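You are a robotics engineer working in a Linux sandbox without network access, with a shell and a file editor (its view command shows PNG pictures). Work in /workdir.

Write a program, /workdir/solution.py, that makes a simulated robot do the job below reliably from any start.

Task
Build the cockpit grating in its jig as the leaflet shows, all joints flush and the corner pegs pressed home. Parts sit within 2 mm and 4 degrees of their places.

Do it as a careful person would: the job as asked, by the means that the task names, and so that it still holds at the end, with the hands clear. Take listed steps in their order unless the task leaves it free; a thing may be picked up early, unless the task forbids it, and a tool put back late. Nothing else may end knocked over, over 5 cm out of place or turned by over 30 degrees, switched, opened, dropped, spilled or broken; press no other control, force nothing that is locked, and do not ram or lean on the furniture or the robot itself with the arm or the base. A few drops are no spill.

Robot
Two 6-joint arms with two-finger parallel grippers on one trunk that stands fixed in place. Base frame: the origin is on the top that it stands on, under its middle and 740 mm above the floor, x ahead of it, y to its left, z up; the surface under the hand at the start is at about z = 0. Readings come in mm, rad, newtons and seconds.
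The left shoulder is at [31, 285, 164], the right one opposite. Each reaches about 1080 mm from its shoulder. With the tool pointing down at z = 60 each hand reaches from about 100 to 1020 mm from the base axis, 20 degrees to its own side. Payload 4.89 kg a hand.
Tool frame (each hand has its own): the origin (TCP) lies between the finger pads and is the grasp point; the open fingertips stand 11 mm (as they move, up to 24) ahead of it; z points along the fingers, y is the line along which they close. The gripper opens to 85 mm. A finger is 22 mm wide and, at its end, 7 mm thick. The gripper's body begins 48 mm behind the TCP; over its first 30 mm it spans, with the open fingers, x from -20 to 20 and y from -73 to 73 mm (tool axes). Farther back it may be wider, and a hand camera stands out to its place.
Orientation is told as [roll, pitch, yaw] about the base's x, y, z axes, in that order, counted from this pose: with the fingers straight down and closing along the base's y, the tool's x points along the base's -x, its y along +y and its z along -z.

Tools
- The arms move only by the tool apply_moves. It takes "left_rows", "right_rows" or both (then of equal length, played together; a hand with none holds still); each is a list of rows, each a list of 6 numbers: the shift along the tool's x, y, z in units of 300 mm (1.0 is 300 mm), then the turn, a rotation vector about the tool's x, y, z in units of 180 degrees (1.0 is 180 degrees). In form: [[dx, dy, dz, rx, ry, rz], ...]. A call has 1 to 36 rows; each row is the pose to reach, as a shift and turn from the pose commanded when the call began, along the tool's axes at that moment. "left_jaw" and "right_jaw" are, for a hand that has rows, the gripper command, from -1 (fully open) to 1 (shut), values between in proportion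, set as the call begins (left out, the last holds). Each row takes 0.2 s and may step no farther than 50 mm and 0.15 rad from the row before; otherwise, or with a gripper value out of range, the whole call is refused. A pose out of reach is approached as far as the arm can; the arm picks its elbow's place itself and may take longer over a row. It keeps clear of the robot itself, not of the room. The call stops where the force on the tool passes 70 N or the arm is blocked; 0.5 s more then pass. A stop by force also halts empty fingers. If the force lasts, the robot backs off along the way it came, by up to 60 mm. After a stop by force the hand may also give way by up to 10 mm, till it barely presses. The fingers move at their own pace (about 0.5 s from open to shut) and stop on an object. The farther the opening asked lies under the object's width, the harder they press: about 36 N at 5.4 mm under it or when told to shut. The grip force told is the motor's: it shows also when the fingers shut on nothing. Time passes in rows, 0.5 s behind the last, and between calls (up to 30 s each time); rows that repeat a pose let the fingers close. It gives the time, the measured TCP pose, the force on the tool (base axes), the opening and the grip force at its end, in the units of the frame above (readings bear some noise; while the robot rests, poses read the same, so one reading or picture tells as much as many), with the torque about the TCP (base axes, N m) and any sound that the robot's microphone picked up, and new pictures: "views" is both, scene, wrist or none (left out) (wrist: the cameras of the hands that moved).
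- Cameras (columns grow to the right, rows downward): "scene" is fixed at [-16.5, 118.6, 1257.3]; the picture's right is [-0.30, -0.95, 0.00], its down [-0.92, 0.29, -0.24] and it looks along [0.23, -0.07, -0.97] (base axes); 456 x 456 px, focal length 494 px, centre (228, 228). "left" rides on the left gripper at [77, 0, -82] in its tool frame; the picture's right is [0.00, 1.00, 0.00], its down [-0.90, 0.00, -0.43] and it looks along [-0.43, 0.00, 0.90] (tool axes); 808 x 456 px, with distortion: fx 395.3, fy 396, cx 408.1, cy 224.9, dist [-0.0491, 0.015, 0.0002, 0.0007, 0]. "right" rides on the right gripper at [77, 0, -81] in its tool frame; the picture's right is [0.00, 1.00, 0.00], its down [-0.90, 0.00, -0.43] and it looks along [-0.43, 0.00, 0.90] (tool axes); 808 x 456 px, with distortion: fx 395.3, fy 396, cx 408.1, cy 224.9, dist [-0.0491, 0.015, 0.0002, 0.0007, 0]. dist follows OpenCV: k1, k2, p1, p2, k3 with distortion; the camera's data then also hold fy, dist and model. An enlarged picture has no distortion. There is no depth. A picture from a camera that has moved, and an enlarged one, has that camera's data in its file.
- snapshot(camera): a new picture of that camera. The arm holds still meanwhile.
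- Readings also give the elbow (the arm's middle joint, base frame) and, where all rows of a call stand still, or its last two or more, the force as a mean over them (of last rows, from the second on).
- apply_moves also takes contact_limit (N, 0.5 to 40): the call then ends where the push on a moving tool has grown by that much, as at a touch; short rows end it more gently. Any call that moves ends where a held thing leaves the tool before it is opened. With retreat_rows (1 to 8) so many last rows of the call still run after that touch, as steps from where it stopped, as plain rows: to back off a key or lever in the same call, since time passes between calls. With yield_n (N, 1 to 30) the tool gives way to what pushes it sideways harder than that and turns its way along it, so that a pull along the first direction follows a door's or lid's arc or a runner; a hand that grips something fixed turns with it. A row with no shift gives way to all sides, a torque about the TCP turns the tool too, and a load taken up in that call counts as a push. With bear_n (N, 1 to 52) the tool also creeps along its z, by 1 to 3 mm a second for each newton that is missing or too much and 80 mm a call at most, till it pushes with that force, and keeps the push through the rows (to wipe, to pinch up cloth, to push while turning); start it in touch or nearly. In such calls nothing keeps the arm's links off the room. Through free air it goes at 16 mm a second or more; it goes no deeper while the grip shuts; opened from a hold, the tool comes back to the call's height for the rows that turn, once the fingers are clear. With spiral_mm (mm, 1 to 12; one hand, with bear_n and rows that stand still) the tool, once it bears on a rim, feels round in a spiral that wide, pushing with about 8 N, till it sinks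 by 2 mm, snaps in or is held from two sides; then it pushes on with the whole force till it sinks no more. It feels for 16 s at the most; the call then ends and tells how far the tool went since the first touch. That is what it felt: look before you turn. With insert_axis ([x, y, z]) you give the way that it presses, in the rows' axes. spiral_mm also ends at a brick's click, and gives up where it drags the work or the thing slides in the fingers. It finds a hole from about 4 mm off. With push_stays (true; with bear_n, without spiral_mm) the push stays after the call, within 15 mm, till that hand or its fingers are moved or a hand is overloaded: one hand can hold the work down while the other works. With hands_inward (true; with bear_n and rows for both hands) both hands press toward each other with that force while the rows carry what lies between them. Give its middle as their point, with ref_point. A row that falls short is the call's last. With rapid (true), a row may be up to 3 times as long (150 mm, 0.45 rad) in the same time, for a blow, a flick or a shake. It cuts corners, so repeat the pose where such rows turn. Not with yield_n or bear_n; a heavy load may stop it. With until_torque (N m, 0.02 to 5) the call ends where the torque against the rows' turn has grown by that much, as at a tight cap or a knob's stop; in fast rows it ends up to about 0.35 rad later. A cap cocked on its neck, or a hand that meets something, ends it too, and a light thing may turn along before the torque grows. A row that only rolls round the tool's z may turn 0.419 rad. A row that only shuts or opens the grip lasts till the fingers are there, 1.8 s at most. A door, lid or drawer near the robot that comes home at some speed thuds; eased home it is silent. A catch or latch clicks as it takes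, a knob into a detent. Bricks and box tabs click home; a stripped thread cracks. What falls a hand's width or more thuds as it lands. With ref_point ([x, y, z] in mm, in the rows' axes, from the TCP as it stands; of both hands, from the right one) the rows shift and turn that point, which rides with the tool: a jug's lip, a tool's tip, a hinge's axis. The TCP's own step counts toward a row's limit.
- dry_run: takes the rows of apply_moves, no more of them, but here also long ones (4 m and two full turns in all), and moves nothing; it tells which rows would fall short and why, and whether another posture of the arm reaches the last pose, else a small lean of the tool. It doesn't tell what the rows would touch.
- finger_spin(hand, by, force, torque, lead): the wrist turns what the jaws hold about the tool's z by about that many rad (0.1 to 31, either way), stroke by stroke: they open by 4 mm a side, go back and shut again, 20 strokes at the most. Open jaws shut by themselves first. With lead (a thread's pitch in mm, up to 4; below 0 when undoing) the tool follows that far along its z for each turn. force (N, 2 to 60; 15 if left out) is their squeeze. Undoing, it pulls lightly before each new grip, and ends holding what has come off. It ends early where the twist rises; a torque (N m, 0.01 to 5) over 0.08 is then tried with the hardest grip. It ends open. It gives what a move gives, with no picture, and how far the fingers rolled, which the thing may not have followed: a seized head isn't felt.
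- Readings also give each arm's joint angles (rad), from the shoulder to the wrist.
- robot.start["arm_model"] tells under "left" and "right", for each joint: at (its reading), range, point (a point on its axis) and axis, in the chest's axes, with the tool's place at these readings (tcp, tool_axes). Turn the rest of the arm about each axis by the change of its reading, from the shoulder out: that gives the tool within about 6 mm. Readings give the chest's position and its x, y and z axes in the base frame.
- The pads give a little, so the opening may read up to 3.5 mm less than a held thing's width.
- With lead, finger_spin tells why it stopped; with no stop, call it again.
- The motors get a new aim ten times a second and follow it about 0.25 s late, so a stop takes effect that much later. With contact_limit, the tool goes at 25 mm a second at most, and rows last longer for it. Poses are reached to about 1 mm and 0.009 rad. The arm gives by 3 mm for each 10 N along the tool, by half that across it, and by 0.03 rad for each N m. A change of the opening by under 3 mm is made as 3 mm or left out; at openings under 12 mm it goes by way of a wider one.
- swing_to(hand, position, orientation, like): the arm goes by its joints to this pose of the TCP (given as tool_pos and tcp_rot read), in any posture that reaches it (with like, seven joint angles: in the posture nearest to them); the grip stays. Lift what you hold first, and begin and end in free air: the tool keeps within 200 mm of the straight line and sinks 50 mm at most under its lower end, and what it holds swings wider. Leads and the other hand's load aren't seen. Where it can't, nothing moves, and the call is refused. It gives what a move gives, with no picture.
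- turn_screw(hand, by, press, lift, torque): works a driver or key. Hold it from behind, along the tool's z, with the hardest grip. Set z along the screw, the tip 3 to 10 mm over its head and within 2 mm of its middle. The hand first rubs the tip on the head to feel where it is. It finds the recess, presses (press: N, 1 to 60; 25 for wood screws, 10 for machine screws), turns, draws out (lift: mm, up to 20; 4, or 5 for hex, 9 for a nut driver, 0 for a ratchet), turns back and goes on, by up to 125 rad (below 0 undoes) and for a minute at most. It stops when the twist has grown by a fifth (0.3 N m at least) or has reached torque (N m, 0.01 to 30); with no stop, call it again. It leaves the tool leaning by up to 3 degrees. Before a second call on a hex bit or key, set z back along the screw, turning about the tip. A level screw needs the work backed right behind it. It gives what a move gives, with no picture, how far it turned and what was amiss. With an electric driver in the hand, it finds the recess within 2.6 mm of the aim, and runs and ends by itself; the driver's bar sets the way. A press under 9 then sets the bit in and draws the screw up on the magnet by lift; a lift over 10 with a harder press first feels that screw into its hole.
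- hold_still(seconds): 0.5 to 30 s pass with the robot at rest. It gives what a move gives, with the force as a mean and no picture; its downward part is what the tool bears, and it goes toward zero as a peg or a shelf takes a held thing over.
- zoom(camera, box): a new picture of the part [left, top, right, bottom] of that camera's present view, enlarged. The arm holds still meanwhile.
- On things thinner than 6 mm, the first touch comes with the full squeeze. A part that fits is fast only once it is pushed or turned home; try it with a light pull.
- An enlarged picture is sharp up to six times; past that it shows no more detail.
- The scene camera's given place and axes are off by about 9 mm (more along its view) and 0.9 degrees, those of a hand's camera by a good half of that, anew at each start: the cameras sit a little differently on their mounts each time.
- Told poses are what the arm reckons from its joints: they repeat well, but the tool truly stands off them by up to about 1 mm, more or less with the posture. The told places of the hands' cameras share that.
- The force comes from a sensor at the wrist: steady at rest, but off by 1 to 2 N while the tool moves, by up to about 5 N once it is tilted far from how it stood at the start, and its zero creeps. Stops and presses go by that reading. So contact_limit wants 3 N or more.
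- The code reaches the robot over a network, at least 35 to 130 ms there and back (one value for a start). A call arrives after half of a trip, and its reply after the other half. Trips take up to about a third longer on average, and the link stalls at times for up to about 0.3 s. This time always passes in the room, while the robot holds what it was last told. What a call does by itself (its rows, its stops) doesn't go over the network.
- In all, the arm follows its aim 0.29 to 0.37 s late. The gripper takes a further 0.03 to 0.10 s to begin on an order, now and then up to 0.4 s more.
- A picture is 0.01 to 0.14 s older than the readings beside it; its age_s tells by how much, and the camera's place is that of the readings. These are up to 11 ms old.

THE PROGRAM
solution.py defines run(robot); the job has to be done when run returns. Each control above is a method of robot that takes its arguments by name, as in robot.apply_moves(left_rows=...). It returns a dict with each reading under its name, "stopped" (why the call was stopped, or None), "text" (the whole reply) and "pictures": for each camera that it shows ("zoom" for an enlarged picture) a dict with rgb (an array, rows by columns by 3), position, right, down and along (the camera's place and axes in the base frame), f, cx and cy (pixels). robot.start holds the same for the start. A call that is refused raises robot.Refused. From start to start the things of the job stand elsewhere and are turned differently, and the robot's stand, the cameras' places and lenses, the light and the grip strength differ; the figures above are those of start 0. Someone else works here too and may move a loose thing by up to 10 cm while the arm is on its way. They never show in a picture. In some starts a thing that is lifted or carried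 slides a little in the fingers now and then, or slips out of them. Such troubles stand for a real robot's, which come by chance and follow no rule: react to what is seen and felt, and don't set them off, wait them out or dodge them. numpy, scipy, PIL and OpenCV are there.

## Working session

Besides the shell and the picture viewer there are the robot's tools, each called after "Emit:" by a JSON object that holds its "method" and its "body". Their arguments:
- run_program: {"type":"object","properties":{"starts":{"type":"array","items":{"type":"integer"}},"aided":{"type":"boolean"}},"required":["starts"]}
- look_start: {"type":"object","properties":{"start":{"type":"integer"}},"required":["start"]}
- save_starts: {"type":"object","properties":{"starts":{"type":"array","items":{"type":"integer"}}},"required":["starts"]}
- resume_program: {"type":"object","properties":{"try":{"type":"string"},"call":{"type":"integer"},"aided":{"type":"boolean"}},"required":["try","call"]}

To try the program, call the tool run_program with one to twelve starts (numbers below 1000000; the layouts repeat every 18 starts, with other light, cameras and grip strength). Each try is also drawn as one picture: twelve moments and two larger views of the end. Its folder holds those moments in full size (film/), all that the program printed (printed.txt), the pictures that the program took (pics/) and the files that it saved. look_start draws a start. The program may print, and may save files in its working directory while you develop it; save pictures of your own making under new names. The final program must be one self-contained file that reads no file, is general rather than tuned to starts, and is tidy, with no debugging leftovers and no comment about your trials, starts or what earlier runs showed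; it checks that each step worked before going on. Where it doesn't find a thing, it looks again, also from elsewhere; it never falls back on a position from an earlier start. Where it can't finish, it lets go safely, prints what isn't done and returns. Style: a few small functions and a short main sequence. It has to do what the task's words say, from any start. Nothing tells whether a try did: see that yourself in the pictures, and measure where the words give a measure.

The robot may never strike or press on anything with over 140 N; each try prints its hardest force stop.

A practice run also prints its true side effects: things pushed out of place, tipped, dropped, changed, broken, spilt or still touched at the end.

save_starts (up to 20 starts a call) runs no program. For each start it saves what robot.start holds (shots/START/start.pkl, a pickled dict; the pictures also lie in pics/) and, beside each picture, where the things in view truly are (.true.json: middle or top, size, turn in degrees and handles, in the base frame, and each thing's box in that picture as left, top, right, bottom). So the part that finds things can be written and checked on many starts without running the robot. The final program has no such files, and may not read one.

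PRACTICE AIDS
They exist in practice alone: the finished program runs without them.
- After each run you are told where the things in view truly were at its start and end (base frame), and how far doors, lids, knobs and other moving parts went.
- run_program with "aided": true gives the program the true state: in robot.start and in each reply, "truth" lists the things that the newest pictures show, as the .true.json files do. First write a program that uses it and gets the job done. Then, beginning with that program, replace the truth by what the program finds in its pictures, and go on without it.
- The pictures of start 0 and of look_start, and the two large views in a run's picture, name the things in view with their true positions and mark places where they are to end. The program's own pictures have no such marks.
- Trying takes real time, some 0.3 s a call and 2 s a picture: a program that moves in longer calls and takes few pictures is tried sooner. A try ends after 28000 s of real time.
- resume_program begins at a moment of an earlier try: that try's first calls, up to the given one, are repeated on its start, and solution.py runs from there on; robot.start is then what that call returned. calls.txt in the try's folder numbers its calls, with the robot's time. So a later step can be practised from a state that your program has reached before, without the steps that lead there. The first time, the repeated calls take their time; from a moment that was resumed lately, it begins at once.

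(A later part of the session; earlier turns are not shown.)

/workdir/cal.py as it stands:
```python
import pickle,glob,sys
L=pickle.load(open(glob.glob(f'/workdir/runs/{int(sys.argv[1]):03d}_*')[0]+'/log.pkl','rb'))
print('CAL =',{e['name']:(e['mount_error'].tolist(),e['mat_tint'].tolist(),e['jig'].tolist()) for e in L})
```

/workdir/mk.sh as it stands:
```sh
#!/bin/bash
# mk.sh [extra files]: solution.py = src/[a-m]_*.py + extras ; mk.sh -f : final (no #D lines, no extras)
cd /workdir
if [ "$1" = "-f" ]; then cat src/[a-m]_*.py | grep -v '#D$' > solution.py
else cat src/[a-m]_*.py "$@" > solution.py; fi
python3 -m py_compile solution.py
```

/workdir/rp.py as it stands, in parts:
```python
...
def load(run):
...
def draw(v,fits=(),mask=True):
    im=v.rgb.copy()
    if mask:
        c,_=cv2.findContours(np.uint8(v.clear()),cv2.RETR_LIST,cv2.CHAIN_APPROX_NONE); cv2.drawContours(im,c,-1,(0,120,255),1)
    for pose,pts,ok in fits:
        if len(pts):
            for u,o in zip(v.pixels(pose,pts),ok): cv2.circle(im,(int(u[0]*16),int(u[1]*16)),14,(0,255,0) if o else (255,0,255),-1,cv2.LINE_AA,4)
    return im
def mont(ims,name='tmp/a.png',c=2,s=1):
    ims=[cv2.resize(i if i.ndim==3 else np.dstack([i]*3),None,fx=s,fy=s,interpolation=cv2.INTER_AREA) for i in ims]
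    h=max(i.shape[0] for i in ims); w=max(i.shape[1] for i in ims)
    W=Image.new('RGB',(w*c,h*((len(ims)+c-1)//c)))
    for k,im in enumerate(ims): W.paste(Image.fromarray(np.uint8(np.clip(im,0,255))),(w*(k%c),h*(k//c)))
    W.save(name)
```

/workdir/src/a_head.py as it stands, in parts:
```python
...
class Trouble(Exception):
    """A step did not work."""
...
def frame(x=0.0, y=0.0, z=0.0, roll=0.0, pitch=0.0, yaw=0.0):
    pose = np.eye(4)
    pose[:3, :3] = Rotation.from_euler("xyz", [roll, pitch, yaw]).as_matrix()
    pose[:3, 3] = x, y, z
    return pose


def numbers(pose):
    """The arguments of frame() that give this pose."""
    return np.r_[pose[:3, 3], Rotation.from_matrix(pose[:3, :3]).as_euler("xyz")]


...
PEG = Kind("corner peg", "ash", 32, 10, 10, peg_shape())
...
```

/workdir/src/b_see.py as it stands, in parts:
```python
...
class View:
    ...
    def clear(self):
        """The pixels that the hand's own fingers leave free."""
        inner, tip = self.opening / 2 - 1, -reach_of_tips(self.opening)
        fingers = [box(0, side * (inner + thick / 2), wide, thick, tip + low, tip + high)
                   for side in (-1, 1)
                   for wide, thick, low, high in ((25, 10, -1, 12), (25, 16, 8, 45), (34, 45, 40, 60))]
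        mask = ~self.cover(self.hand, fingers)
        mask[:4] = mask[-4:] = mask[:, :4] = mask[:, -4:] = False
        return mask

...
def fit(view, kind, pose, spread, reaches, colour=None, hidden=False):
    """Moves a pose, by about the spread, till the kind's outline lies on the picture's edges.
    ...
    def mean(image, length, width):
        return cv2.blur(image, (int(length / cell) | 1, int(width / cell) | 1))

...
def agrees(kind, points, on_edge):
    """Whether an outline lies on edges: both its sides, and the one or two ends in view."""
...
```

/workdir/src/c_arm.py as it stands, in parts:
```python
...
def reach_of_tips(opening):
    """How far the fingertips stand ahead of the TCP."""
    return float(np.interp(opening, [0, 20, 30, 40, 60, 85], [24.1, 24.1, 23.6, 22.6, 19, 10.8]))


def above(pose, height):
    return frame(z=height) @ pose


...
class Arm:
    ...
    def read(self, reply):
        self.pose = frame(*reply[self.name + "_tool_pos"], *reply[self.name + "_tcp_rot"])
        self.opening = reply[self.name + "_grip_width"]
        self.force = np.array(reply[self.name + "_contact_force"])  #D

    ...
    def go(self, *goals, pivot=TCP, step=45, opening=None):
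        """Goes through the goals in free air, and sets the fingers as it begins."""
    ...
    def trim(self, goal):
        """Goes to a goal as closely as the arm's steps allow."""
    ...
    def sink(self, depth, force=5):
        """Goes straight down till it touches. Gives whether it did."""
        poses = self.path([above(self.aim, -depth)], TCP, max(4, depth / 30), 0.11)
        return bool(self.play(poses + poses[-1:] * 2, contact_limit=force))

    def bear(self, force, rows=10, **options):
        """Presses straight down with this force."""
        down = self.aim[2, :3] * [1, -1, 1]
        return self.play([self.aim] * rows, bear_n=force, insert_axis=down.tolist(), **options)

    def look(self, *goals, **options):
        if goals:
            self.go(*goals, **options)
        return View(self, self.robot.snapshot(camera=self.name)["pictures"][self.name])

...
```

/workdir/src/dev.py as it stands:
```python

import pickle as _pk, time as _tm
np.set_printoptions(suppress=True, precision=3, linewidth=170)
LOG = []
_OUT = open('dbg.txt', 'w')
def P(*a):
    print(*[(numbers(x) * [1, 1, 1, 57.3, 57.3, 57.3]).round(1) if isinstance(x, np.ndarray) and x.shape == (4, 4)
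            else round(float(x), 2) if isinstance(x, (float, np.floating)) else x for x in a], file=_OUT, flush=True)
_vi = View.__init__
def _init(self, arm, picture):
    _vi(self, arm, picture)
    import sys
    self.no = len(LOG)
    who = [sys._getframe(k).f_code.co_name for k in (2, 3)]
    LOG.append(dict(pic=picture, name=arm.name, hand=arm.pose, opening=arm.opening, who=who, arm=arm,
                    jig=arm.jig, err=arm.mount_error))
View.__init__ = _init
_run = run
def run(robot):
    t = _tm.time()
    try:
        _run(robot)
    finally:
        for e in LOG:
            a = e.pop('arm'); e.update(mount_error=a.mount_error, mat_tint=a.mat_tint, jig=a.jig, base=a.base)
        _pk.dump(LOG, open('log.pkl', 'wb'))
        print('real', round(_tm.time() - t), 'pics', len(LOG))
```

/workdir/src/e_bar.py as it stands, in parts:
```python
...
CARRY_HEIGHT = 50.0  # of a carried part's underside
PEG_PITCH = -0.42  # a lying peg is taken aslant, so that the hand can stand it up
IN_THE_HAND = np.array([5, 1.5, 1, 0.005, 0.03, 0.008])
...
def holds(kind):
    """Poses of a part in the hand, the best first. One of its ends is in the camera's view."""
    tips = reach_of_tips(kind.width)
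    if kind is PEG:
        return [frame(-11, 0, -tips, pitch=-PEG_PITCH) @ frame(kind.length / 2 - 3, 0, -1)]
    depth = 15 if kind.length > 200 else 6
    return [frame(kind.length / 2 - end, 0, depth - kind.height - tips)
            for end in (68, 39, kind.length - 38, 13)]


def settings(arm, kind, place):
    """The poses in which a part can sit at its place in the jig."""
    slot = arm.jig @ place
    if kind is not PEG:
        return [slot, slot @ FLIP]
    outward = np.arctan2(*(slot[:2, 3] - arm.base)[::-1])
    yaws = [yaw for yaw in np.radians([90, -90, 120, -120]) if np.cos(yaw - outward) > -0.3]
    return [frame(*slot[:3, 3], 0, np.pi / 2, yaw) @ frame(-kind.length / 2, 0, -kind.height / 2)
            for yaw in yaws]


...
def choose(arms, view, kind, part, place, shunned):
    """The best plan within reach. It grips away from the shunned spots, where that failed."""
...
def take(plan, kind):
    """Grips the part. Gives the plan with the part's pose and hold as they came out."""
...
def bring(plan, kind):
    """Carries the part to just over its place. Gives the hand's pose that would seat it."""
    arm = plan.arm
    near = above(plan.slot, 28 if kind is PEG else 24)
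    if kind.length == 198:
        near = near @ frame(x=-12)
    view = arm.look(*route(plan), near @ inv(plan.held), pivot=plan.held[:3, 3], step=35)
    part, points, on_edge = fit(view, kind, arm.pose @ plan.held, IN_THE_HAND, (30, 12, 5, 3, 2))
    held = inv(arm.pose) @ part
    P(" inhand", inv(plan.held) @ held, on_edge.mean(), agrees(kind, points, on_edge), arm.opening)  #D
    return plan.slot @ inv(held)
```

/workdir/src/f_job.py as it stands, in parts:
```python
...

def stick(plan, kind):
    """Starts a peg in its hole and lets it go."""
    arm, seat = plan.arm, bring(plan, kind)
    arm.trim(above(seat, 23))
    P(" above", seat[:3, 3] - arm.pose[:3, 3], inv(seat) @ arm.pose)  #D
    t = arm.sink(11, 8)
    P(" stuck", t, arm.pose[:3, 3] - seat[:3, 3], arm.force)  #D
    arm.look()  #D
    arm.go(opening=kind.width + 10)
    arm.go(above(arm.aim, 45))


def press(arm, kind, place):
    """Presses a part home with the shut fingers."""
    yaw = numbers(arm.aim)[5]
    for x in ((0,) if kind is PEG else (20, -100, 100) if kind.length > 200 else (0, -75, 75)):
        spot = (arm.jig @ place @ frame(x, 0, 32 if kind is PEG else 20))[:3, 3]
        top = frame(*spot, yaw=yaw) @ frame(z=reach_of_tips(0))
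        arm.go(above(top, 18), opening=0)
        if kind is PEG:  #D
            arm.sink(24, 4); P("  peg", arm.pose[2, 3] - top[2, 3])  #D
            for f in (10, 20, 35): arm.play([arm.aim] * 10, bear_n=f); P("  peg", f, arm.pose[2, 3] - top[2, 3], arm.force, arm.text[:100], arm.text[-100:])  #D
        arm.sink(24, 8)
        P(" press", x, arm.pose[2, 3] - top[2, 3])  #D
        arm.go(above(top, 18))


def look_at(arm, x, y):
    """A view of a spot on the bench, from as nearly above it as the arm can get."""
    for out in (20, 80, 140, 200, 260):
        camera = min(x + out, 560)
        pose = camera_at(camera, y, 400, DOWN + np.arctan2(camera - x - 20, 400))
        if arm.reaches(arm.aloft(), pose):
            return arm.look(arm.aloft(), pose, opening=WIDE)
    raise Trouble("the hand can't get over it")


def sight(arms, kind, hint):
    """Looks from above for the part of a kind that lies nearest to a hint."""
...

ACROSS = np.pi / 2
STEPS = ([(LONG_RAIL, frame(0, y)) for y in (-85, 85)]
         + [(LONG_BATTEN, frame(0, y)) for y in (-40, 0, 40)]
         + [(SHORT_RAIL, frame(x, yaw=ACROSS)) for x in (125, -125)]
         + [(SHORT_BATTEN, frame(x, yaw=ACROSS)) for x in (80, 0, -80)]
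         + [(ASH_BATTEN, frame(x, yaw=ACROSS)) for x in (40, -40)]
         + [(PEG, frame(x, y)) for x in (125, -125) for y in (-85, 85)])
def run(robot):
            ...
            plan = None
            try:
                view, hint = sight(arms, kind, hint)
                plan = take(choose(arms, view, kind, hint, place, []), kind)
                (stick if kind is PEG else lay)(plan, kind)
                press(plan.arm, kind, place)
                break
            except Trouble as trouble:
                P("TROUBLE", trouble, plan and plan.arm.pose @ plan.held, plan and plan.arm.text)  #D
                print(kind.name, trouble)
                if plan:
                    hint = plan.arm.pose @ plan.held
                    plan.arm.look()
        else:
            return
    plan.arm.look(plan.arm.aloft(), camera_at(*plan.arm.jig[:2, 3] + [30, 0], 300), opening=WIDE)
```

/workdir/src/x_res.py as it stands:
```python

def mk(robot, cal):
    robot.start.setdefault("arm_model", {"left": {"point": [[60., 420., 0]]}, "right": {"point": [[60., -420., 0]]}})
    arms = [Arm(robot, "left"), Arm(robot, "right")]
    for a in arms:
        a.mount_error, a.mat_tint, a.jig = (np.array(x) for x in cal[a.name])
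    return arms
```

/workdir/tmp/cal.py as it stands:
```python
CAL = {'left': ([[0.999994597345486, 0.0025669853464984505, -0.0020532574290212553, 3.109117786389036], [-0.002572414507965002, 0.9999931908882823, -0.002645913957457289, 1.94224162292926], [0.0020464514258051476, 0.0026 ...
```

View /workdir/tmp/a.png

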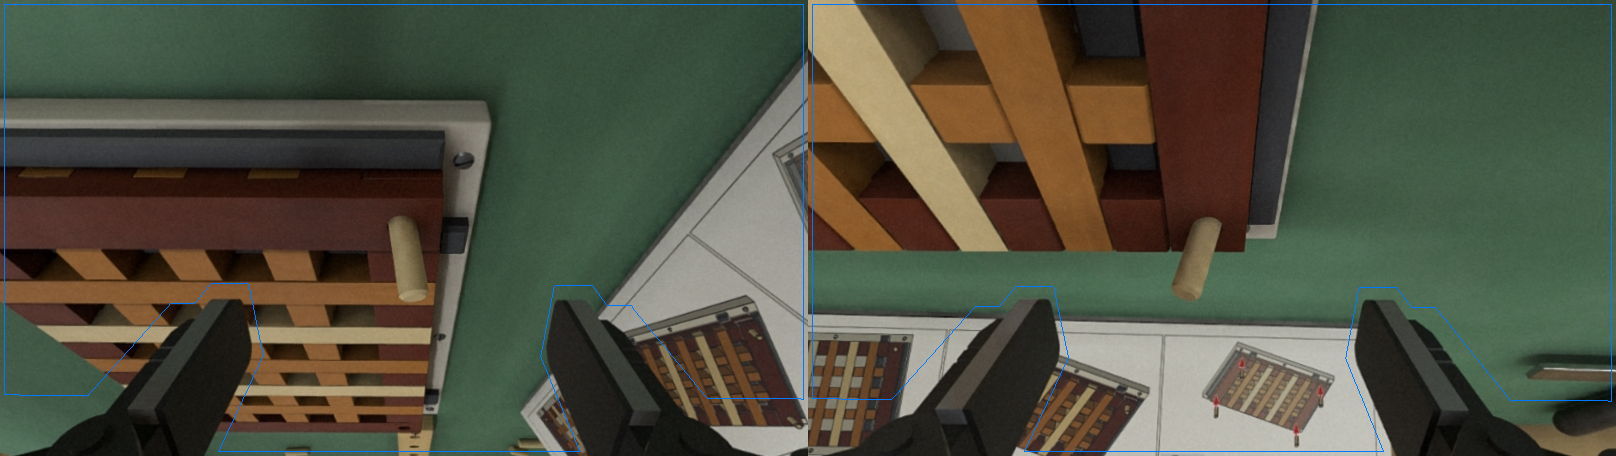

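```bash
cd /workdir
awk '$2>630 && $2<668' runs/017_start0/calls.txt | tr '\n' ';'
python3 - <<'E'
s=open('src/e_bar.py').read()
s=s.replace("PEG_PITCH = -0.42","PEG_PITCH = -0.38")
s=s.replace("frame(kind.length / 2 - 3, 0, -1)","frame(kind.length / 2 + 2, 0, -0.7)")
open('src/e_bar.py','w').write(s)
s=open('src/f_job.py').read()
old=s[s.index("def stick("):s.index("def look_at")]
new='''def stick(plan, kind):
    """Starts a peg in its hole and lets it go."""
    arm, seat = plan.arm, bring(plan, kind)
    seat = frame(*OFF.pop(0)) @ seat  #D
    arm.trim(above(seat, 21))
    P(" above", arm.pose[:3, 3] - seat[:3, 3])  #D
    for k in range(2):  #D
        t = arm.bear(12)
        P(" stuck", t, arm.pose[:3, 3] - seat[:3, 3], arm.force)  #D
    arm.look()  #D
    arm.go(opening=kind.width + 10)
    arm.go(above(arm.aim, 45))


def press(arm, kind, place):
    """Presses a part home with the shut fingers."""
    yaw = numbers(arm.aim)[5]
    for x in ((0,) if kind is PEG else (20, -100, 100) if kind.length > 200 else (0, -75, 75)):
        spot = (arm.jig @ place @ frame(x, 0, 34 if kind is PEG else 20))[:3, 3]
        top = frame(*spot, yaw=yaw) @ frame(z=reach_of_tips(0))
        arm.go(above(top, 18), opening=0)
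        arm.sink(24, 4 if kind is PEG else 8)
        P(" press", x, arm.pose[2, 3] - top[2, 3])  #D
        if kind is PEG:
            arm.bear(32); P("  peg", arm.pose[2, 3] - top[2, 3], arm.force, "snap" in arm.text)  #D
        arm.go(above(top, 18))


'''
s=s.replace(old,new)
s=s.replace("ACROSS = ","OFF = [(0, 0)] * 99  #D\nACROSS = ")
open('src/f_job.py','w').write(s)
s=open('src/e_bar.py').read()
s=s.replace("return [frame(*slot[:3, 3], 0, np.pi / 2, yaw) @ frame(-kind.length / 2, 0, -kind.height / 2)","return [frame(*above(slot, 2)[:3, 3], 0, np.pi / 2, yaw) @ frame(-kind.length / 2, 0, -kind.height / 2)")
open('src/e_bar.py','w').write(s)
E
cat > tmp/x.py <<'E'
def run(robot):
    arms = mk(robot, CAL)
    OFF[:] = [(0, 0), (1.5, 0), (0, 1.5), (0, -1.5)]
    for (kind, place), h in zip(STEPS[-4:], ((589, -209), (625, -289), (341, -296), (632, -248))):
        view, hint = sight(arms, kind, frame(*h))
        plan = take(choose(arms, view, kind, hint, place, []), kind)
        stick(plan, kind)
        press(plan.arm, kind, place)
E
./mk.sh src/x_res.py tmp/cal.py tmp/x.py src/dev.py
```

```text
369 630.2 s apply_moves;370 630.4 s snapshot;371 631.8 s apply_moves;372 633.2 s apply_moves;373 634.7 s apply_moves;374 636.2 s apply_moves;375 637.6 s apply_moves;376 638.9 s apply_moves;377 641.1 s apply_moves;378 642.5 s apply_moves;379 644.0 s apply_moves;380 646.3 s apply_moves;381 647.6 s apply_moves;382 649.5 s apply_moves;383 651.7 s apply_moves;384 653.0 s apply_moves;385 654.9 s dry_run;386 658.4 s apply_moves;387 658.5 s snapshot;388 658.9 s dry_run;389 659.0 s dry_run;390 659.1 s dry_run;391 659.3 s dry_run;392 663.0 s apply_moves;393 663.1 s dry_run;
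```

Emit:
{"method": "resume_program", "body": {"try": "runs/017_start0", "call": 384}}

```text
start 0: the program ran to its end; ended at 876 s after 122 calls; force stops 0; side effects: none; picture: runs/019_start0/film.png
truly, at the start (base frame, mm): long frame rail middle [436.0, 243.0, 10.0], turned -1.0 degrees; long frame rail middle [424.0, 316.0, 10.0], turned 177.0 degrees; long batten middle [334.0, 369.0, 10.0], turned 2.0 degrees; long batten middle [365.0, 440.0, 10.0], turned 5.0 degrees; short frame rail middle [217.0, 53.0, 10.0], turned -89.0 degrees; short frame rail middle [336.0, -141.0, 10.0], turned -3.0 degrees; short batten middle [551.0, -37.0, 10.0], turned 87.0 degrees; ash batten middle [327.0, -219.0, 10.0], turned 17.0 degrees; short batten middle [96.0, -146.0, 10.0], turned 53.0 degrees; ash batten middle [259.0, -442.0, 10.0], turned 39.0 degrees; short batten middle [449.0, -441.0, 10.0], turned 37.0 degrees; corner peg middle [341.0, -296.0, 5.0], turned 104.0 degrees; corner peg middle [589.0, -209.0, 5.0], turned 51.0 degrees; corner peg middle [632.0, -248.0, 5.0], turned -88.0 degrees; corner peg middle [625.0, -289.0, 5.0], turned -132.0 degrees; leaflet middle [699.0, 74.0, 133.0], turned -93.0 degrees
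truly, at the end (base frame, mm): long frame rail middle [310.0, 50.0, 25.0], turned -90.0 degrees; long frame rail middle [480.0, 50.0, 25.0], turned 90.0 degrees; long batten middle [395.0, 50.0, 25.0], turned -90.0 degrees; long batten middle [435.0, 50.0, 25.0], turned -90.0 degrees; long batten middle [355.0, 50.0, 25.0], turned 90.0 degrees; short frame rail middle [395.0, -74.0, 25.0], turned 0.0 degrees; short frame rail middle [396.0, 175.0, 25.0], turned 0.0 degrees; short batten middle [395.0, 130.0, 25.0], turned 180.0 degrees; ash batten middle [395.0, 10.0, 25.0], turned 0.0 degrees; short batten middle [395.0, -30.0, 25.0], turned 0.0 degrees; ash batten middle [395.0, 90.0, 25.0], turned 0.0 degrees; short batten middle [395.0, 50.0, 25.0], turned 0.0 degrees; corner peg middle [480.0, -74.0, 33.0], turned 84.0 degrees; corner peg middle [309.0, -63.0, 40.0], turned 10.0 degrees; corner peg middle [310.0, 175.0, 33.0], turned -80.0 degrees; leaflet middle [699.0, 74.0, 133.0], turned -93.0 degrees
real 120 pics 16
```

```bash
cd /workdir && grep -v "dry " $(ls -d runs/*/ | tail -1)dbg.txt | cut -c1-150
```

```text
 plan left [ 588.3 -209.8    0.     0.     0.   -41.2] 5.46 crowd 0.0 slot yaw -1.57
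 hover [ 0.5  0.9 -1.1  0.   0.   2.5] 1.0
 sunk False [ 0.5  0.3 -0.4  0.  -0.2 -0. ]
 grip 10.1 [ 0.  -0.5 -0.3]
 inhand [-0.5 -0.3  0.1  0.  -0.4  0.2] 0.88 False 10.1
 above [-0.34  -0.256 21.493]
 stuck None [ 0.26  -0.356  6.693] [1.3 0.  5.5]
 stuck None [ 0.26  -0.456  4.793] [ 2.9  0.1 11.8]
 press 0 4.27
  peg -1.23 [-1.1  2.2 30.4] True
 plan left [ 624.2 -289.6    0.     0.     0.   -41.3] 5.46 crowd 0.0 slot yaw -1.57
 hover [ 0.6  1.1 -1.   0.   0.  -0.6] 1.0
 sunk False [-0.4 -0.1 -0.5 -0.1 -0.1  0.2]
 grip 10.1 [ 0.1 -0.8  0.4]
 inhand [-1.  -0.6  0.4  0.  -1.5  0.1] 0.94 False 10.1
 above [ 0.197 -0.516 21.204]
 stuck None [ 0.497 -0.116 13.804] [-0.9 -1.5  0.7]
 stuck None [ 0.197 -0.816  6.804] [ 0.2 -1.2  3.1]
 press 0 5.57
  peg -1.43 [-4.6  3.  31.6] True
 plan right [ 339.8 -296.5    0.     0.     0.  -167.7] 5.46 crowd 0.0 slot yaw 1.57
 hover [-0.6  0.1 -0.4  0.   0.   0.2] 1.0
 sunk False [-0.3 -0.1  0.6  0.1  0.1 -0.1]
 grip 10.1 [-0.5  0.5  1.2]
 inhand [ 0.6  0.3  0.2 -0.  -0.4 -0. ] 0.93 False 10.1
 above [-0.288 -0.171 21.494]
 stuck None [0.312 0.229 4.594] [-0.6 -2.   8.9]
 stuck None [0.512 0.329 4.294] [-1.5 -3.3 13.3]
 press 0 4.18
  peg -1.22 [-3.4 -2.7 31.9] True
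 plan right [ 631.5 -249.2    0.     0.     0.    -0.7] 5.46 crowd 0.0 slot yaw 1.57
 hover [ 1.1 -0.  -1.   0.   0.  -0. ] 1.0
 sunk False [ 0.1  0.3  0.4 -0.1  0.   0.1]
 grip 10.1 [ 1.1 -1.   0.4]
 inhand [ 0.6  2.3  0.8 -0.  -2.3 -0. ] 0.46 False 10.1
 above [ 0.351 -0.473 20.553]
 stuck None [-0.249  0.527 17.253] [-0.7 -1.2 10.5]
 stuck None [ 0.051  0.627 17.153] [-2.3 -0.2 10.5]
 press 0 -4.62
  peg -5.32 [ 1.2 -6.8 31.6] False
```

```bash
cd /workdir && cat > t.py <<'E'
from rp import *
V=load(19)
ims=[];ims2=[];ims3=[]
for v in V:
    if v.who[0]=='bring':
        held=holds(PEG)[0]
        r=fit(v,PEG,v.hand@held,IN_THE_HAND,(30,12,5,3,2))
        cut=lambda im:cv2.resize(im[235:375,355:455],None,fx=4,fy=4,interpolation=cv2.INTER_CUBIC)
        g=np.uint8(255*(v.rgb/255.)**0.5); 
        ims.append(cut(g)); v.rgb=g; ims2.append(cut(draw(v,[r])))
mont(ims+ims2,c=4)
E
python3 t.py
```

```text
(no output)
```

View /workdir/tmp/a.png

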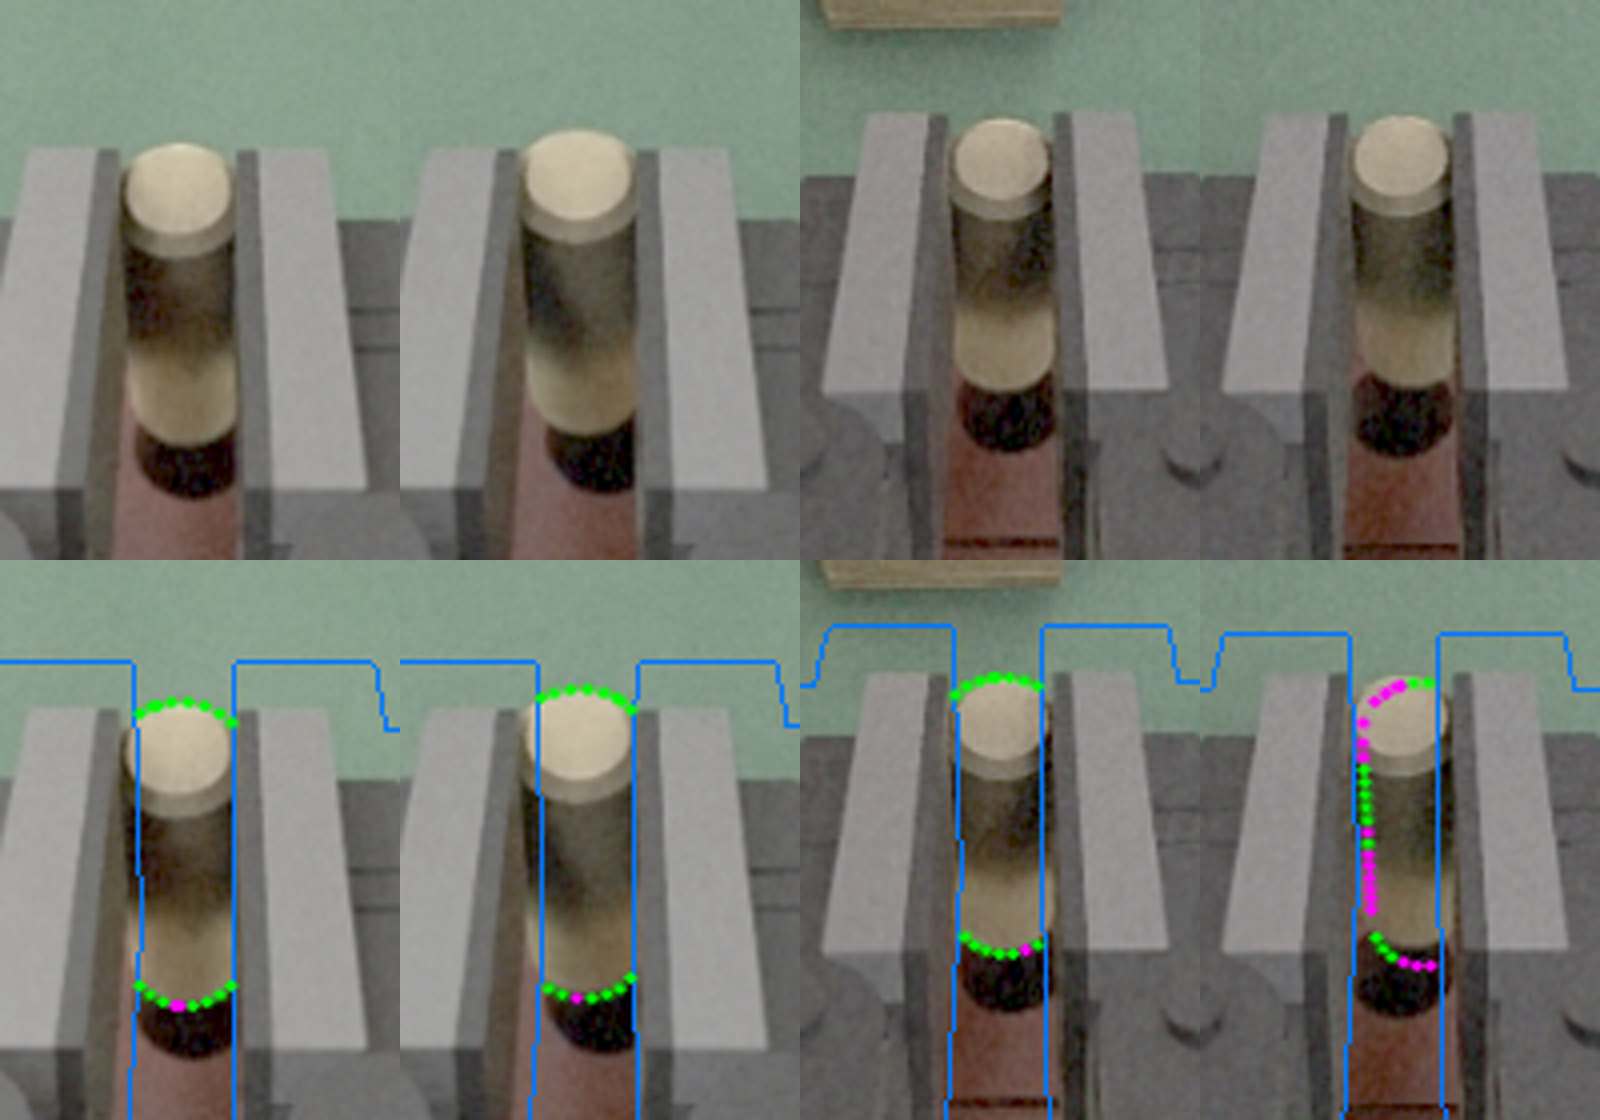

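```bash
cd /workdir && python3 - <<'E'
s=open('src/e_bar.py').read()
s=s.replace("IN_THE_HAND, (30, 12, 5, 3, 2))","IN_THE_HAND,\n                                (8, 5, 3, 2) if kind is PEG else (30, 12, 5, 3, 2))")
s=s.replace('''on_edge.mean(), agrees(kind, points, on_edge), arm.opening)  #D''','''on_edge.mean(), agrees(kind, points, on_edge), arm.opening, view.no)  #D''')
open('src/e_bar.py','w').write(s)
s=open('src/b_see.py').read()
s=s.replace("inner, tip = self.opening / 2 - 1,","inner, tip = self.opening / 2 - 1.5,")
open('src/b_see.py','w').write(s)
s=open('src/f_job.py').read()
s=s.replace('''                P("TROUBLE", trouble, plan and plan.arm.pose @ plan.held, plan and plan.arm.text)  #D
                print(kind.name, trouble)''','''                P("TROUBLE", trouble, plan and plan.arm.pose @ plan.held, plan and plan.arm.opening, plan and plan.arm.text[:12], len(LOG))  #D
                print(kind.name, trouble)''')
s=s.replace('''        P(" press", x, arm.pose[2, 3] - top[2, 3])  #D
''','''        P(" press", x, arm.pose[2, 3] - top[2, 3])  #D
        if abs(arm.pose[2, 3] - top[2, 3]) > (7 if kind is PEG else 2): arm.go(above(top, 18)); raise Trouble("not flush")  #D
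''')
open('src/f_job.py','w').write(s)
E
./mk.sh src/dev.py
```

```text
(no output)
```

Emit:
{"method": "run_program", "body": {"starts": [1,2,3,4,5,6]}}

```text
start 1: the program ran to its end; ended at 555 s after 342 calls; force stops 0; side effects: none; picture: runs/020_start1/film.png
truly, at the start (base frame, mm): long frame rail middle [349.0, 318.0, 10.0], turned 174.0 degrees; long frame rail middle [434.0, 381.0, 10.0], turned 179.0 degrees; long batten middle [391.0, 459.0, 10.0], turned 4.0 degrees; long batten middle [400.0, 590.0, 10.0], turned 173.0 degrees; long batten middle [407.0, 512.0, 10.0], turned 3.0 degrees; short frame rail middle [236.0, 94.0, 10.0], turned -100.0 degrees; short frame rail middle [374.0, -83.0, 10.0], turned 8.0 degrees; short batten middle [270.0, -162.0, 10.0], turned 2.0 degrees; ash batten middle [330.0, -203.0, 10.0], turned 0.0 degrees; short batten middle [353.0, -253.0, 10.0], turned 0.0 degrees; ash batten middle [287.0, -293.0, 10.0], turned -1.0 degrees; short batten middle [468.0, -423.0, 10.0], turned 82.0 degrees; corner peg middle [138.0, -84.0, 5.0], turned 86.0 degrees; corner peg middle [601.0, -254.0, 5.0], turned 27.0 degrees; corner peg middle [386.0, -402.0, 5.0], turned 106.0 degrees; corner peg middle [573.0, -193.0, 5.0], turned -50.0 degrees
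truly, at the end (base frame, mm): long frame rail middle [310.0, 100.0, 25.0], turned 90.0 degrees; long frame rail middle [480.0, 100.0, 25.0], turned 90.0 degrees; long batten middle [435.0, 100.0, 25.0], turned 90.0 degrees; long batten middle [355.0, 100.0, 25.0], turned 90.0 degrees; long batten middle [395.0, 100.0, 25.0], turned 90.0 degrees; short frame rail middle [395.0, -25.0, 25.0], turned -180.0 degrees; short frame rail middle [395.0, 225.0, 25.0], turned 0.0 degrees; short batten middle [395.0, 20.0, 25.0], turned 0.0 degrees; ash batten middle [330.0, -203.0, 10.0], turned 0.0 degrees; short batten middle [395.0, 180.0, 25.0], turned 0.0 degrees; ash batten middle [287.0, -293.0, 10.0], turned -1.0 degrees; short batten middle [395.0, 100.0, 25.0], turned 0.0 degrees; corner peg middle [138.0, -84.0, 5.0], turned 86.0 degrees; corner peg middle [601.0, -254.0, 5.0], turned 27.0 degrees; corner peg middle [386.0, -402.0, 5.0], turned 106.0 degrees; corner peg middle [573.0, -193.0, 5.0], turned -50.0 degrees
ash batten it is no longer where it was seen
ash batten it is no longer where it was seen
ash batten it is no longer where it was seen
ash batten it is no longer where it was seen
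real 250 pics 54

start 2: the program ran to its end; ended at 138 s after 86 calls; force stops 0; side effects: none; picture: runs/020_start2/film.png
truly, at the start (base frame, mm): long frame rail middle [361.0, 269.0, 10.0], turned 0.0 degrees; long frame rail middle [374.0, 340.0, 10.0], turned -3.0 degrees; long batten middle [382.0, 551.0, 10.0], turned 2.0 degrees; long batten middle [451.0, 408.0, 10.0], turned 6.0 degrees; long batten middle [321.0, 469.0, 10.0], turned -6.0 degrees; short frame rail middle [165.0, 201.0, 10.0], turned -93.0 degrees; short frame rail middle [607.0, -232.0, 10.0], turned -96.0 degrees; short batten middle [307.0, -200.0, 10.0], turned 3.0 degrees; ash batten middle [252.0, -275.0, 10.0], turned -2.0 degrees; short batten middle [194.0, -131.0, 10.0], turned 3.0 degrees; ash batten middle [331.0, -346.0, 10.0], turned -3.0 degrees; short batten middle [318.0, -394.0, 10.0], turned 2.0 degrees; corner peg middle [532.0, -113.0, 5.0], turned -120.0 degrees; corner peg middle [409.0, -305.0, 5.0], turned -81.0 degrees; corner peg middle [405.0, -148.0, 5.0], turned 114.0 degrees; corner peg middle [182.0, -329.0, 5.0], turned -174.0 degrees
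truly, at the end (base frame, mm): long frame rail middle [382.0, 253.0, 14.0], turned 11.0 degrees; long frame rail middle [480.0, 50.0, 25.0], turned -90.0 degrees; long batten middle [382.0, 551.0, 10.0], turned 2.0 degrees; long batten middle [451.0, 408.0, 10.0], turned 6.0 degrees; long batten middle [321.0, 469.0, 10.0], turned -6.0 degrees; short frame rail middle [165.0, 201.0, 10.0], turned -93.0 degrees; short frame rail middle [607.0, -232.0, 10.0], turned -96.0 degrees; short batten middle [307.0, -200.0, 10.0], turned 3.0 degrees; ash batten middle [252.0, -275.0, 10.0], turned -2.0 degrees; short batten middle [194.0, -131.0, 10.0], turned 3.0 degrees; ash batten middle [331.0, -346.0, 10.0], turned -3.0 degrees; short batten middle [318.0, -394.0, 10.0], turned 2.0 degrees; corner peg middle [532.0, -113.0, 5.0], turned -120.0 degrees; corner peg middle [409.0, -305.0, 5.0], turned -81.0 degrees; corner peg middle [405.0, -148.0, 5.0], turned 114.0 degrees; corner peg middle [182.0, -329.0, 5.0], turned -174.0 degrees
long frame rail the left arm was held up: stopped in row 10 (left hand): the held thing left the tool; the commanded pose is now the measured one
long frame rail it is not where it was seen
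long frame rail it is not where it was seen
long frame rail it is not where it was seen
real 64 pics 25

start 3: the program crashed; ended at 70 s after 35 calls; force stops 0; side effects: none; picture: runs/020_start3/film.png
truly, at the start (base frame, mm): long frame rail middle [310.0, 446.0, 10.0], turned 9.0 degrees; long frame rail middle [275.0, 527.0, 10.0], turned -1.0 degrees; long batten middle [392.0, 577.0, 10.0], turned -3.0 degrees; long batten middle [394.0, 634.0, 10.0], turned -3.0 degrees; long batten middle [257.0, 777.0, 10.0], turned -4.0 degrees; short frame rail middle [168.0, 237.0, 10.0], turned 77.0 degrees; short frame rail middle [351.0, 49.0, 10.0], turned -4.0 degrees; short batten middle [352.0, -46.0, 10.0], turned 4.0 degrees; ash batten middle [179.0, -197.0, 10.0], turned 6.0 degrees; short batten middle [257.0, -97.0, 10.0], turned -173.0 degrees; ash batten middle [264.0, -150.0, 10.0], turned 0.0 degrees; short batten middle [476.0, -209.0, 10.0], turned 170.0 degrees; corner peg middle [425.0, -100.0, 5.0], turned -101.0 degrees; corner peg middle [505.0, -155.0, 5.0], turned -72.0 degrees; corner peg middle [213.0, 83.0, 5.0], turned -137.0 degrees; corner peg middle [559.0, -153.0, 5.0], turned -80.0 degrees
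truly, at the end (base frame, mm): long frame rail middle [310.0, 446.0, 10.0], turned 9.0 degrees; long frame rail middle [275.0, 527.0, 10.0], turned -1.0 degrees; long batten middle [392.0, 577.0, 10.0], turned -3.0 degrees; long batten middle [394.0, 634.0, 10.0], turned -3.0 degrees; long batten middle [257.0, 777.0, 10.0], turned -4.0 degrees; short frame rail middle [168.0, 237.0, 10.0], turned 77.0 degrees; short frame rail middle [351.0, 49.0, 10.0], turned -4.0 degrees; short batten middle [352.0, -46.0, 10.0], turned 4.0 degrees; ash batten middle [179.0, -197.0, 10.0], turned 6.0 degrees; short batten middle [257.0, -97.0, 10.0], turned -173.0 degrees; ash batten middle [264.0, -150.0, 10.0], turned 0.0 degrees; short batten middle [476.0, -209.0, 10.0], turned 170.0 degrees; corner peg middle [505.0, -155.0, 5.0], turned -72.0 degrees; corner peg middle [213.0, 83.0, 5.0], turned -137.0 degrees; corner peg middle [559.0, -153.0, 5.0], turned -80.0 degrees; leaflet middle [689.0, 361.0, 133.0], turned -83.0 degrees
real 31 pics 14
Traceback (most recent call last):
  File "solution.py", line 740, in run
    _run(robot)
    ~~~~^^^^^^^
  File "solution.py", line 695, in run
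    calibrate(use(arms, arm), upright(jigs[0]) @ frame(z=PLATE_TOP))
    ~~~~~~~~~^^^^^^^^^^^^^^^^^^^^^^^^^^^^^^^^^^^^^^^^^^^^^^^^^^^^^^^
  File "solution.py", line 473, in calibrate
    views.append(arm.look(camera_at(x - back * np.cos(yaw), y - back * np.sin(yaw), z,
                 ~~~~~~~~^^^^^^^^^^^^^^^^^^^^^^^^^^^^^^^^^^^^^^^^^^^^^^^^^^^^^^^^^^^^^
  File "solution.py", line 427, in look
    self.go(*goals, **options)
    ~~~~~~~^^^^^^^^^^^^^^^^^^^
  File "solution.py", line 403, in go
    raise Trouble(f"the {self.name} arm was held up: {stopped or 'out of reach'}")
<run_path>.Trouble: the right arm was held up: out of reach

start 4: the program ran to its end; ended at 375 s after 216 calls; force stops 0; side effects: none; picture: runs/020_start4/film.png
truly, at the start (base frame, mm): long frame rail middle [381.0, 59.0, 10.0], turned 9.0 degrees; long frame rail middle [427.0, 222.0, 10.0], turned 4.0 degrees; long batten middle [332.0, 143.0, 10.0], turned -5.0 degrees; long batten middle [374.0, 347.0, 10.0], turned 6.0 degrees; long batten middle [400.0, 279.0, 10.0], turned 3.0 degrees; short frame rail middle [190.0, -69.0, 10.0], turned -142.0 degrees; short frame rail middle [130.0, -258.0, 10.0], turned -170.0 degrees; short batten middle [287.0, -352.0, 10.0], turned -22.0 degrees; ash batten middle [317.0, -465.0, 10.0], turned 12.0 degrees; short batten middle [561.0, -327.0, 10.0], turned 95.0 degrees; ash batten middle [253.0, -549.0, 10.0], turned -4.0 degrees; short batten middle [207.0, -671.0, 10.0], turned 11.0 degrees; corner peg middle [455.0, -328.0, 5.0], turned 135.0 degrees; corner peg middle [454.0, -440.0, 5.0], turned 12.0 degrees; corner peg middle [437.0, -372.0, 5.0], turned -93.0 degrees; corner peg middle [330.0, -610.0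, 5.0], turned 67.0 degrees
truly, at the end (base frame, mm): long frame rail middle [480.0, -150.0, 25.0], turned 90.0 degrees; long frame rail middle [310.0, -150.0, 25.0], turned 90.0 degrees; long batten middle [355.0, -150.0, 25.0], turned -90.0 degrees; long batten middle [435.0, -149.0, 25.0], turned 90.0 degrees; long batten middle [395.0, -150.0, 25.0], turned 90.0 degrees; short frame rail middle [395.0, -25.0, 25.0], turned -180.0 degrees; short frame rail middle [130.0, -258.0, 10.0], turned -170.0 degrees; short batten middle [287.0, -352.0, 10.0], turned -22.0 degrees; ash batten middle [317.0, -465.0, 10.0], turned 12.0 degrees; short batten middle [561.0, -327.0, 10.0], turned 95.0 degrees; ash batten middle [253.0, -549.0, 10.0], turned -4.0 degrees; short batten middle [207.0, -671.0, 10.0], turned 11.0 degrees; corner peg middle [455.0, -328.0, 5.0], turned 135.0 degrees; corner peg middle [454.0, -440.0, 5.0], turned 12.0 degrees; corner peg middle [437.0, -372.0, 5.0], turned -93.0 degrees; corner peg middle [330.0, -610.0, 5.0], turned 67.0 degrees
long frame rail it is no longer where it was seen
short frame rail it is not where it was seen
short frame rail it is not where it was seen
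short frame rail it is not where it was seen
short frame rail it is not where it was seen
real 160 pics 40

start 5: the program crashed; ended at 50 s after 29 calls; force stops 0; side effects: none; picture: runs/020_start5/film.png
truly, at the start (base frame, mm): long frame rail middle [306.0, 325.0, 10.0], turned 178.0 degrees; long frame rail middle [293.0, 383.0, 10.0], turned 0.0 degrees; long batten middle [303.0, 469.0, 10.0], turned 11.0 degrees; long batten middle [443.0, 558.0, 10.0], turned -1.0 degrees; long batten middle [361.0, 632.0, 10.0], turned 14.0 degrees; short frame rail middle [239.0, 184.0, 10.0], turned 83.0 degrees; short frame rail middle [295.0, -32.0, 10.0], turned 5.0 degrees; short batten middle [308.0, -83.0, 10.0], turned -1.0 degrees; ash batten middle [332.0, -151.0, 10.0], turned -6.0 degrees; short batten middle [298.0, -205.0, 10.0], turned 3.0 degrees; ash batten middle [330.0, -247.0, 10.0], turned 0.0 degrees; short batten middle [356.0, -289.0, 10.0], turned 5.0 degrees; corner peg middle [566.0, -205.0, 5.0], turned -87.0 degrees; corner peg middle [565.0, 42.0, 5.0], turned -39.0 degrees; corner peg middle [455.0, -37.0, 5.0], turned -176.0 degrees; leaflet middle [701.0, 118.0, 133.0], turned -87.0 degrees
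truly, at the end (base frame, mm): long frame rail middle [306.0, 325.0, 10.0], turned 178.0 degrees; long frame rail middle [293.0, 383.0, 10.0], turned 0.0 degrees; long batten middle [303.0, 469.0, 10.0], turned 11.0 degrees; long batten middle [443.0, 558.0, 10.0], turned -1.0 degrees; long batten middle [361.0, 632.0, 10.0], turned 14.0 degrees; short frame rail middle [239.0, 184.0, 10.0], turned 83.0 degrees; short frame rail middle [295.0, -32.0, 10.0], turned 5.0 degrees; short batten middle [308.0, -83.0, 10.0], turned -1.0 degrees; ash batten middle [332.0, -151.0, 10.0], turned -6.0 degrees; short batten middle [298.0, -205.0, 10.0], turned 3.0 degrees; ash batten middle [330.0, -247.0, 10.0], turned 0.0 degrees; short batten middle [356.0, -289.0, 10.0], turned 5.0 degrees; corner peg middle [566.0, -205.0, 5.0], turned -87.0 degrees; corner peg middle [565.0, 42.0, 5.0], turned -39.0 degrees; corner peg middle [455.0, -37.0, 5.0], turned -176.0 degrees; corner peg middle [232.0, -365.0, 5.0], turned -160.0 degrees
real 22 pics 12
Traceback (most recent call last):
  File "solution.py", line 740, in run
    _run(robot)
    ~~~~^^^^^^^
  File "solution.py", line 695, in run
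    calibrate(use(arms, arm), upright(jigs[0]) @ frame(z=PLATE_TOP))
    ~~~~~~~~~^^^^^^^^^^^^^^^^^^^^^^^^^^^^^^^^^^^^^^^^^^^^^^^^^^^^^^^
  File "solution.py", line 481, in calibrate
    raise Trouble("the jig is not seen well enough")
<run_path>.Trouble: the jig is not seen well enough

start 6: the program crashed; ended at 811 s after 504 calls; force stops 0; side effects: none; picture: runs/020_start6/film.png
truly, at the start (base frame, mm): long frame rail middle [377.0, 166.0, 10.0], turned -4.0 degrees; long frame rail middle [370.0, 218.0, 10.0], turned 0.0 degrees; long batten middle [353.0, 258.0, 10.0], turned 0.0 degrees; long batten middle [334.0, 442.0, 10.0], turned -7.0 degrees; long batten middle [229.0, 306.0, 10.0], turned -5.0 degrees; short frame rail middle [201.0, -105.0, 10.0], turned -73.0 degrees; short frame rail middle [309.0, -235.0, 10.0], turned -1.0 degrees; short batten middle [297.0, -300.0, 10.0], turned -4.0 degrees; ash batten middle [339.0, -368.0, 10.0], turned -8.0 degrees; short batten middle [488.0, -572.0, 10.0], turned -79.0 degrees; ash batten middle [357.0, -423.0, 10.0], turned -1.0 degrees; short batten middle [299.0, -491.0, 10.0], turned 172.0 degrees; corner peg middle [295.0, -562.0, 5.0], turned -30.0 degrees; corner peg middle [584.0, -324.0, 5.0], turned 74.0 degrees; corner peg middle [439.0, -232.0, 5.0], turned -126.0 degrees; leaflet middle [665.0, -31.0, 133.0], turned -85.0 degrees
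truly, at the end (base frame, mm): long frame rail middle [480.0, -50.0, 25.0], turned -90.0 degrees; long frame rail middle [310.0, -50.0, 25.0], turned 90.0 degrees; long batten middle [355.0, -50.0, 25.0], turned -90.0 degrees; long batten middle [395.0, -50.0, 25.0], turned -90.0 degrees; long batten middle [435.0, -50.0, 25.0], turned -90.0 degrees; short frame rail middle [395.0, 75.0, 25.0], turned 0.0 degrees; short frame rail middle [396.0, -175.0, 25.0], turned 0.0 degrees; short batten middle [395.0, -130.0, 25.0], turned 0.0 degrees; ash batten middle [395.0, -10.0, 25.0], turned 0.0 degrees; short batten middle [395.0, -50.0, 25.0], turned 0.0 degrees; ash batten middle [395.0, -90.0, 25.0], turned 0.0 degrees; short batten middle [395.0, 30.0, 25.0], turned 0.0 degrees; corner peg middle [480.0, -175.0, 33.0], turned 88.0 degrees; leaflet middle [665.0, -31.0, 133.0], turned -85.0 degrees
long frame rail the left arm was held up: stopped in row 4 (left hand): the held thing left the tool; the commanded pose is now the measured one
short frame rail it is no longer where it was seen
corner peg the fingers find no room beside it
corner peg the right arm was held up: stopped in row 4 (right hand): the held thing left the tool; the commanded pose is now the measured one
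real 360 pics 74
Traceback (most recent call last):
  File "solution.py", line 740, in run
    _run(robot)
    ~~~~^^^^^^^
  File "solution.py", line 701, in run
    hint = hints[kind.name].pop(0)
IndexError: pop from empty list
```

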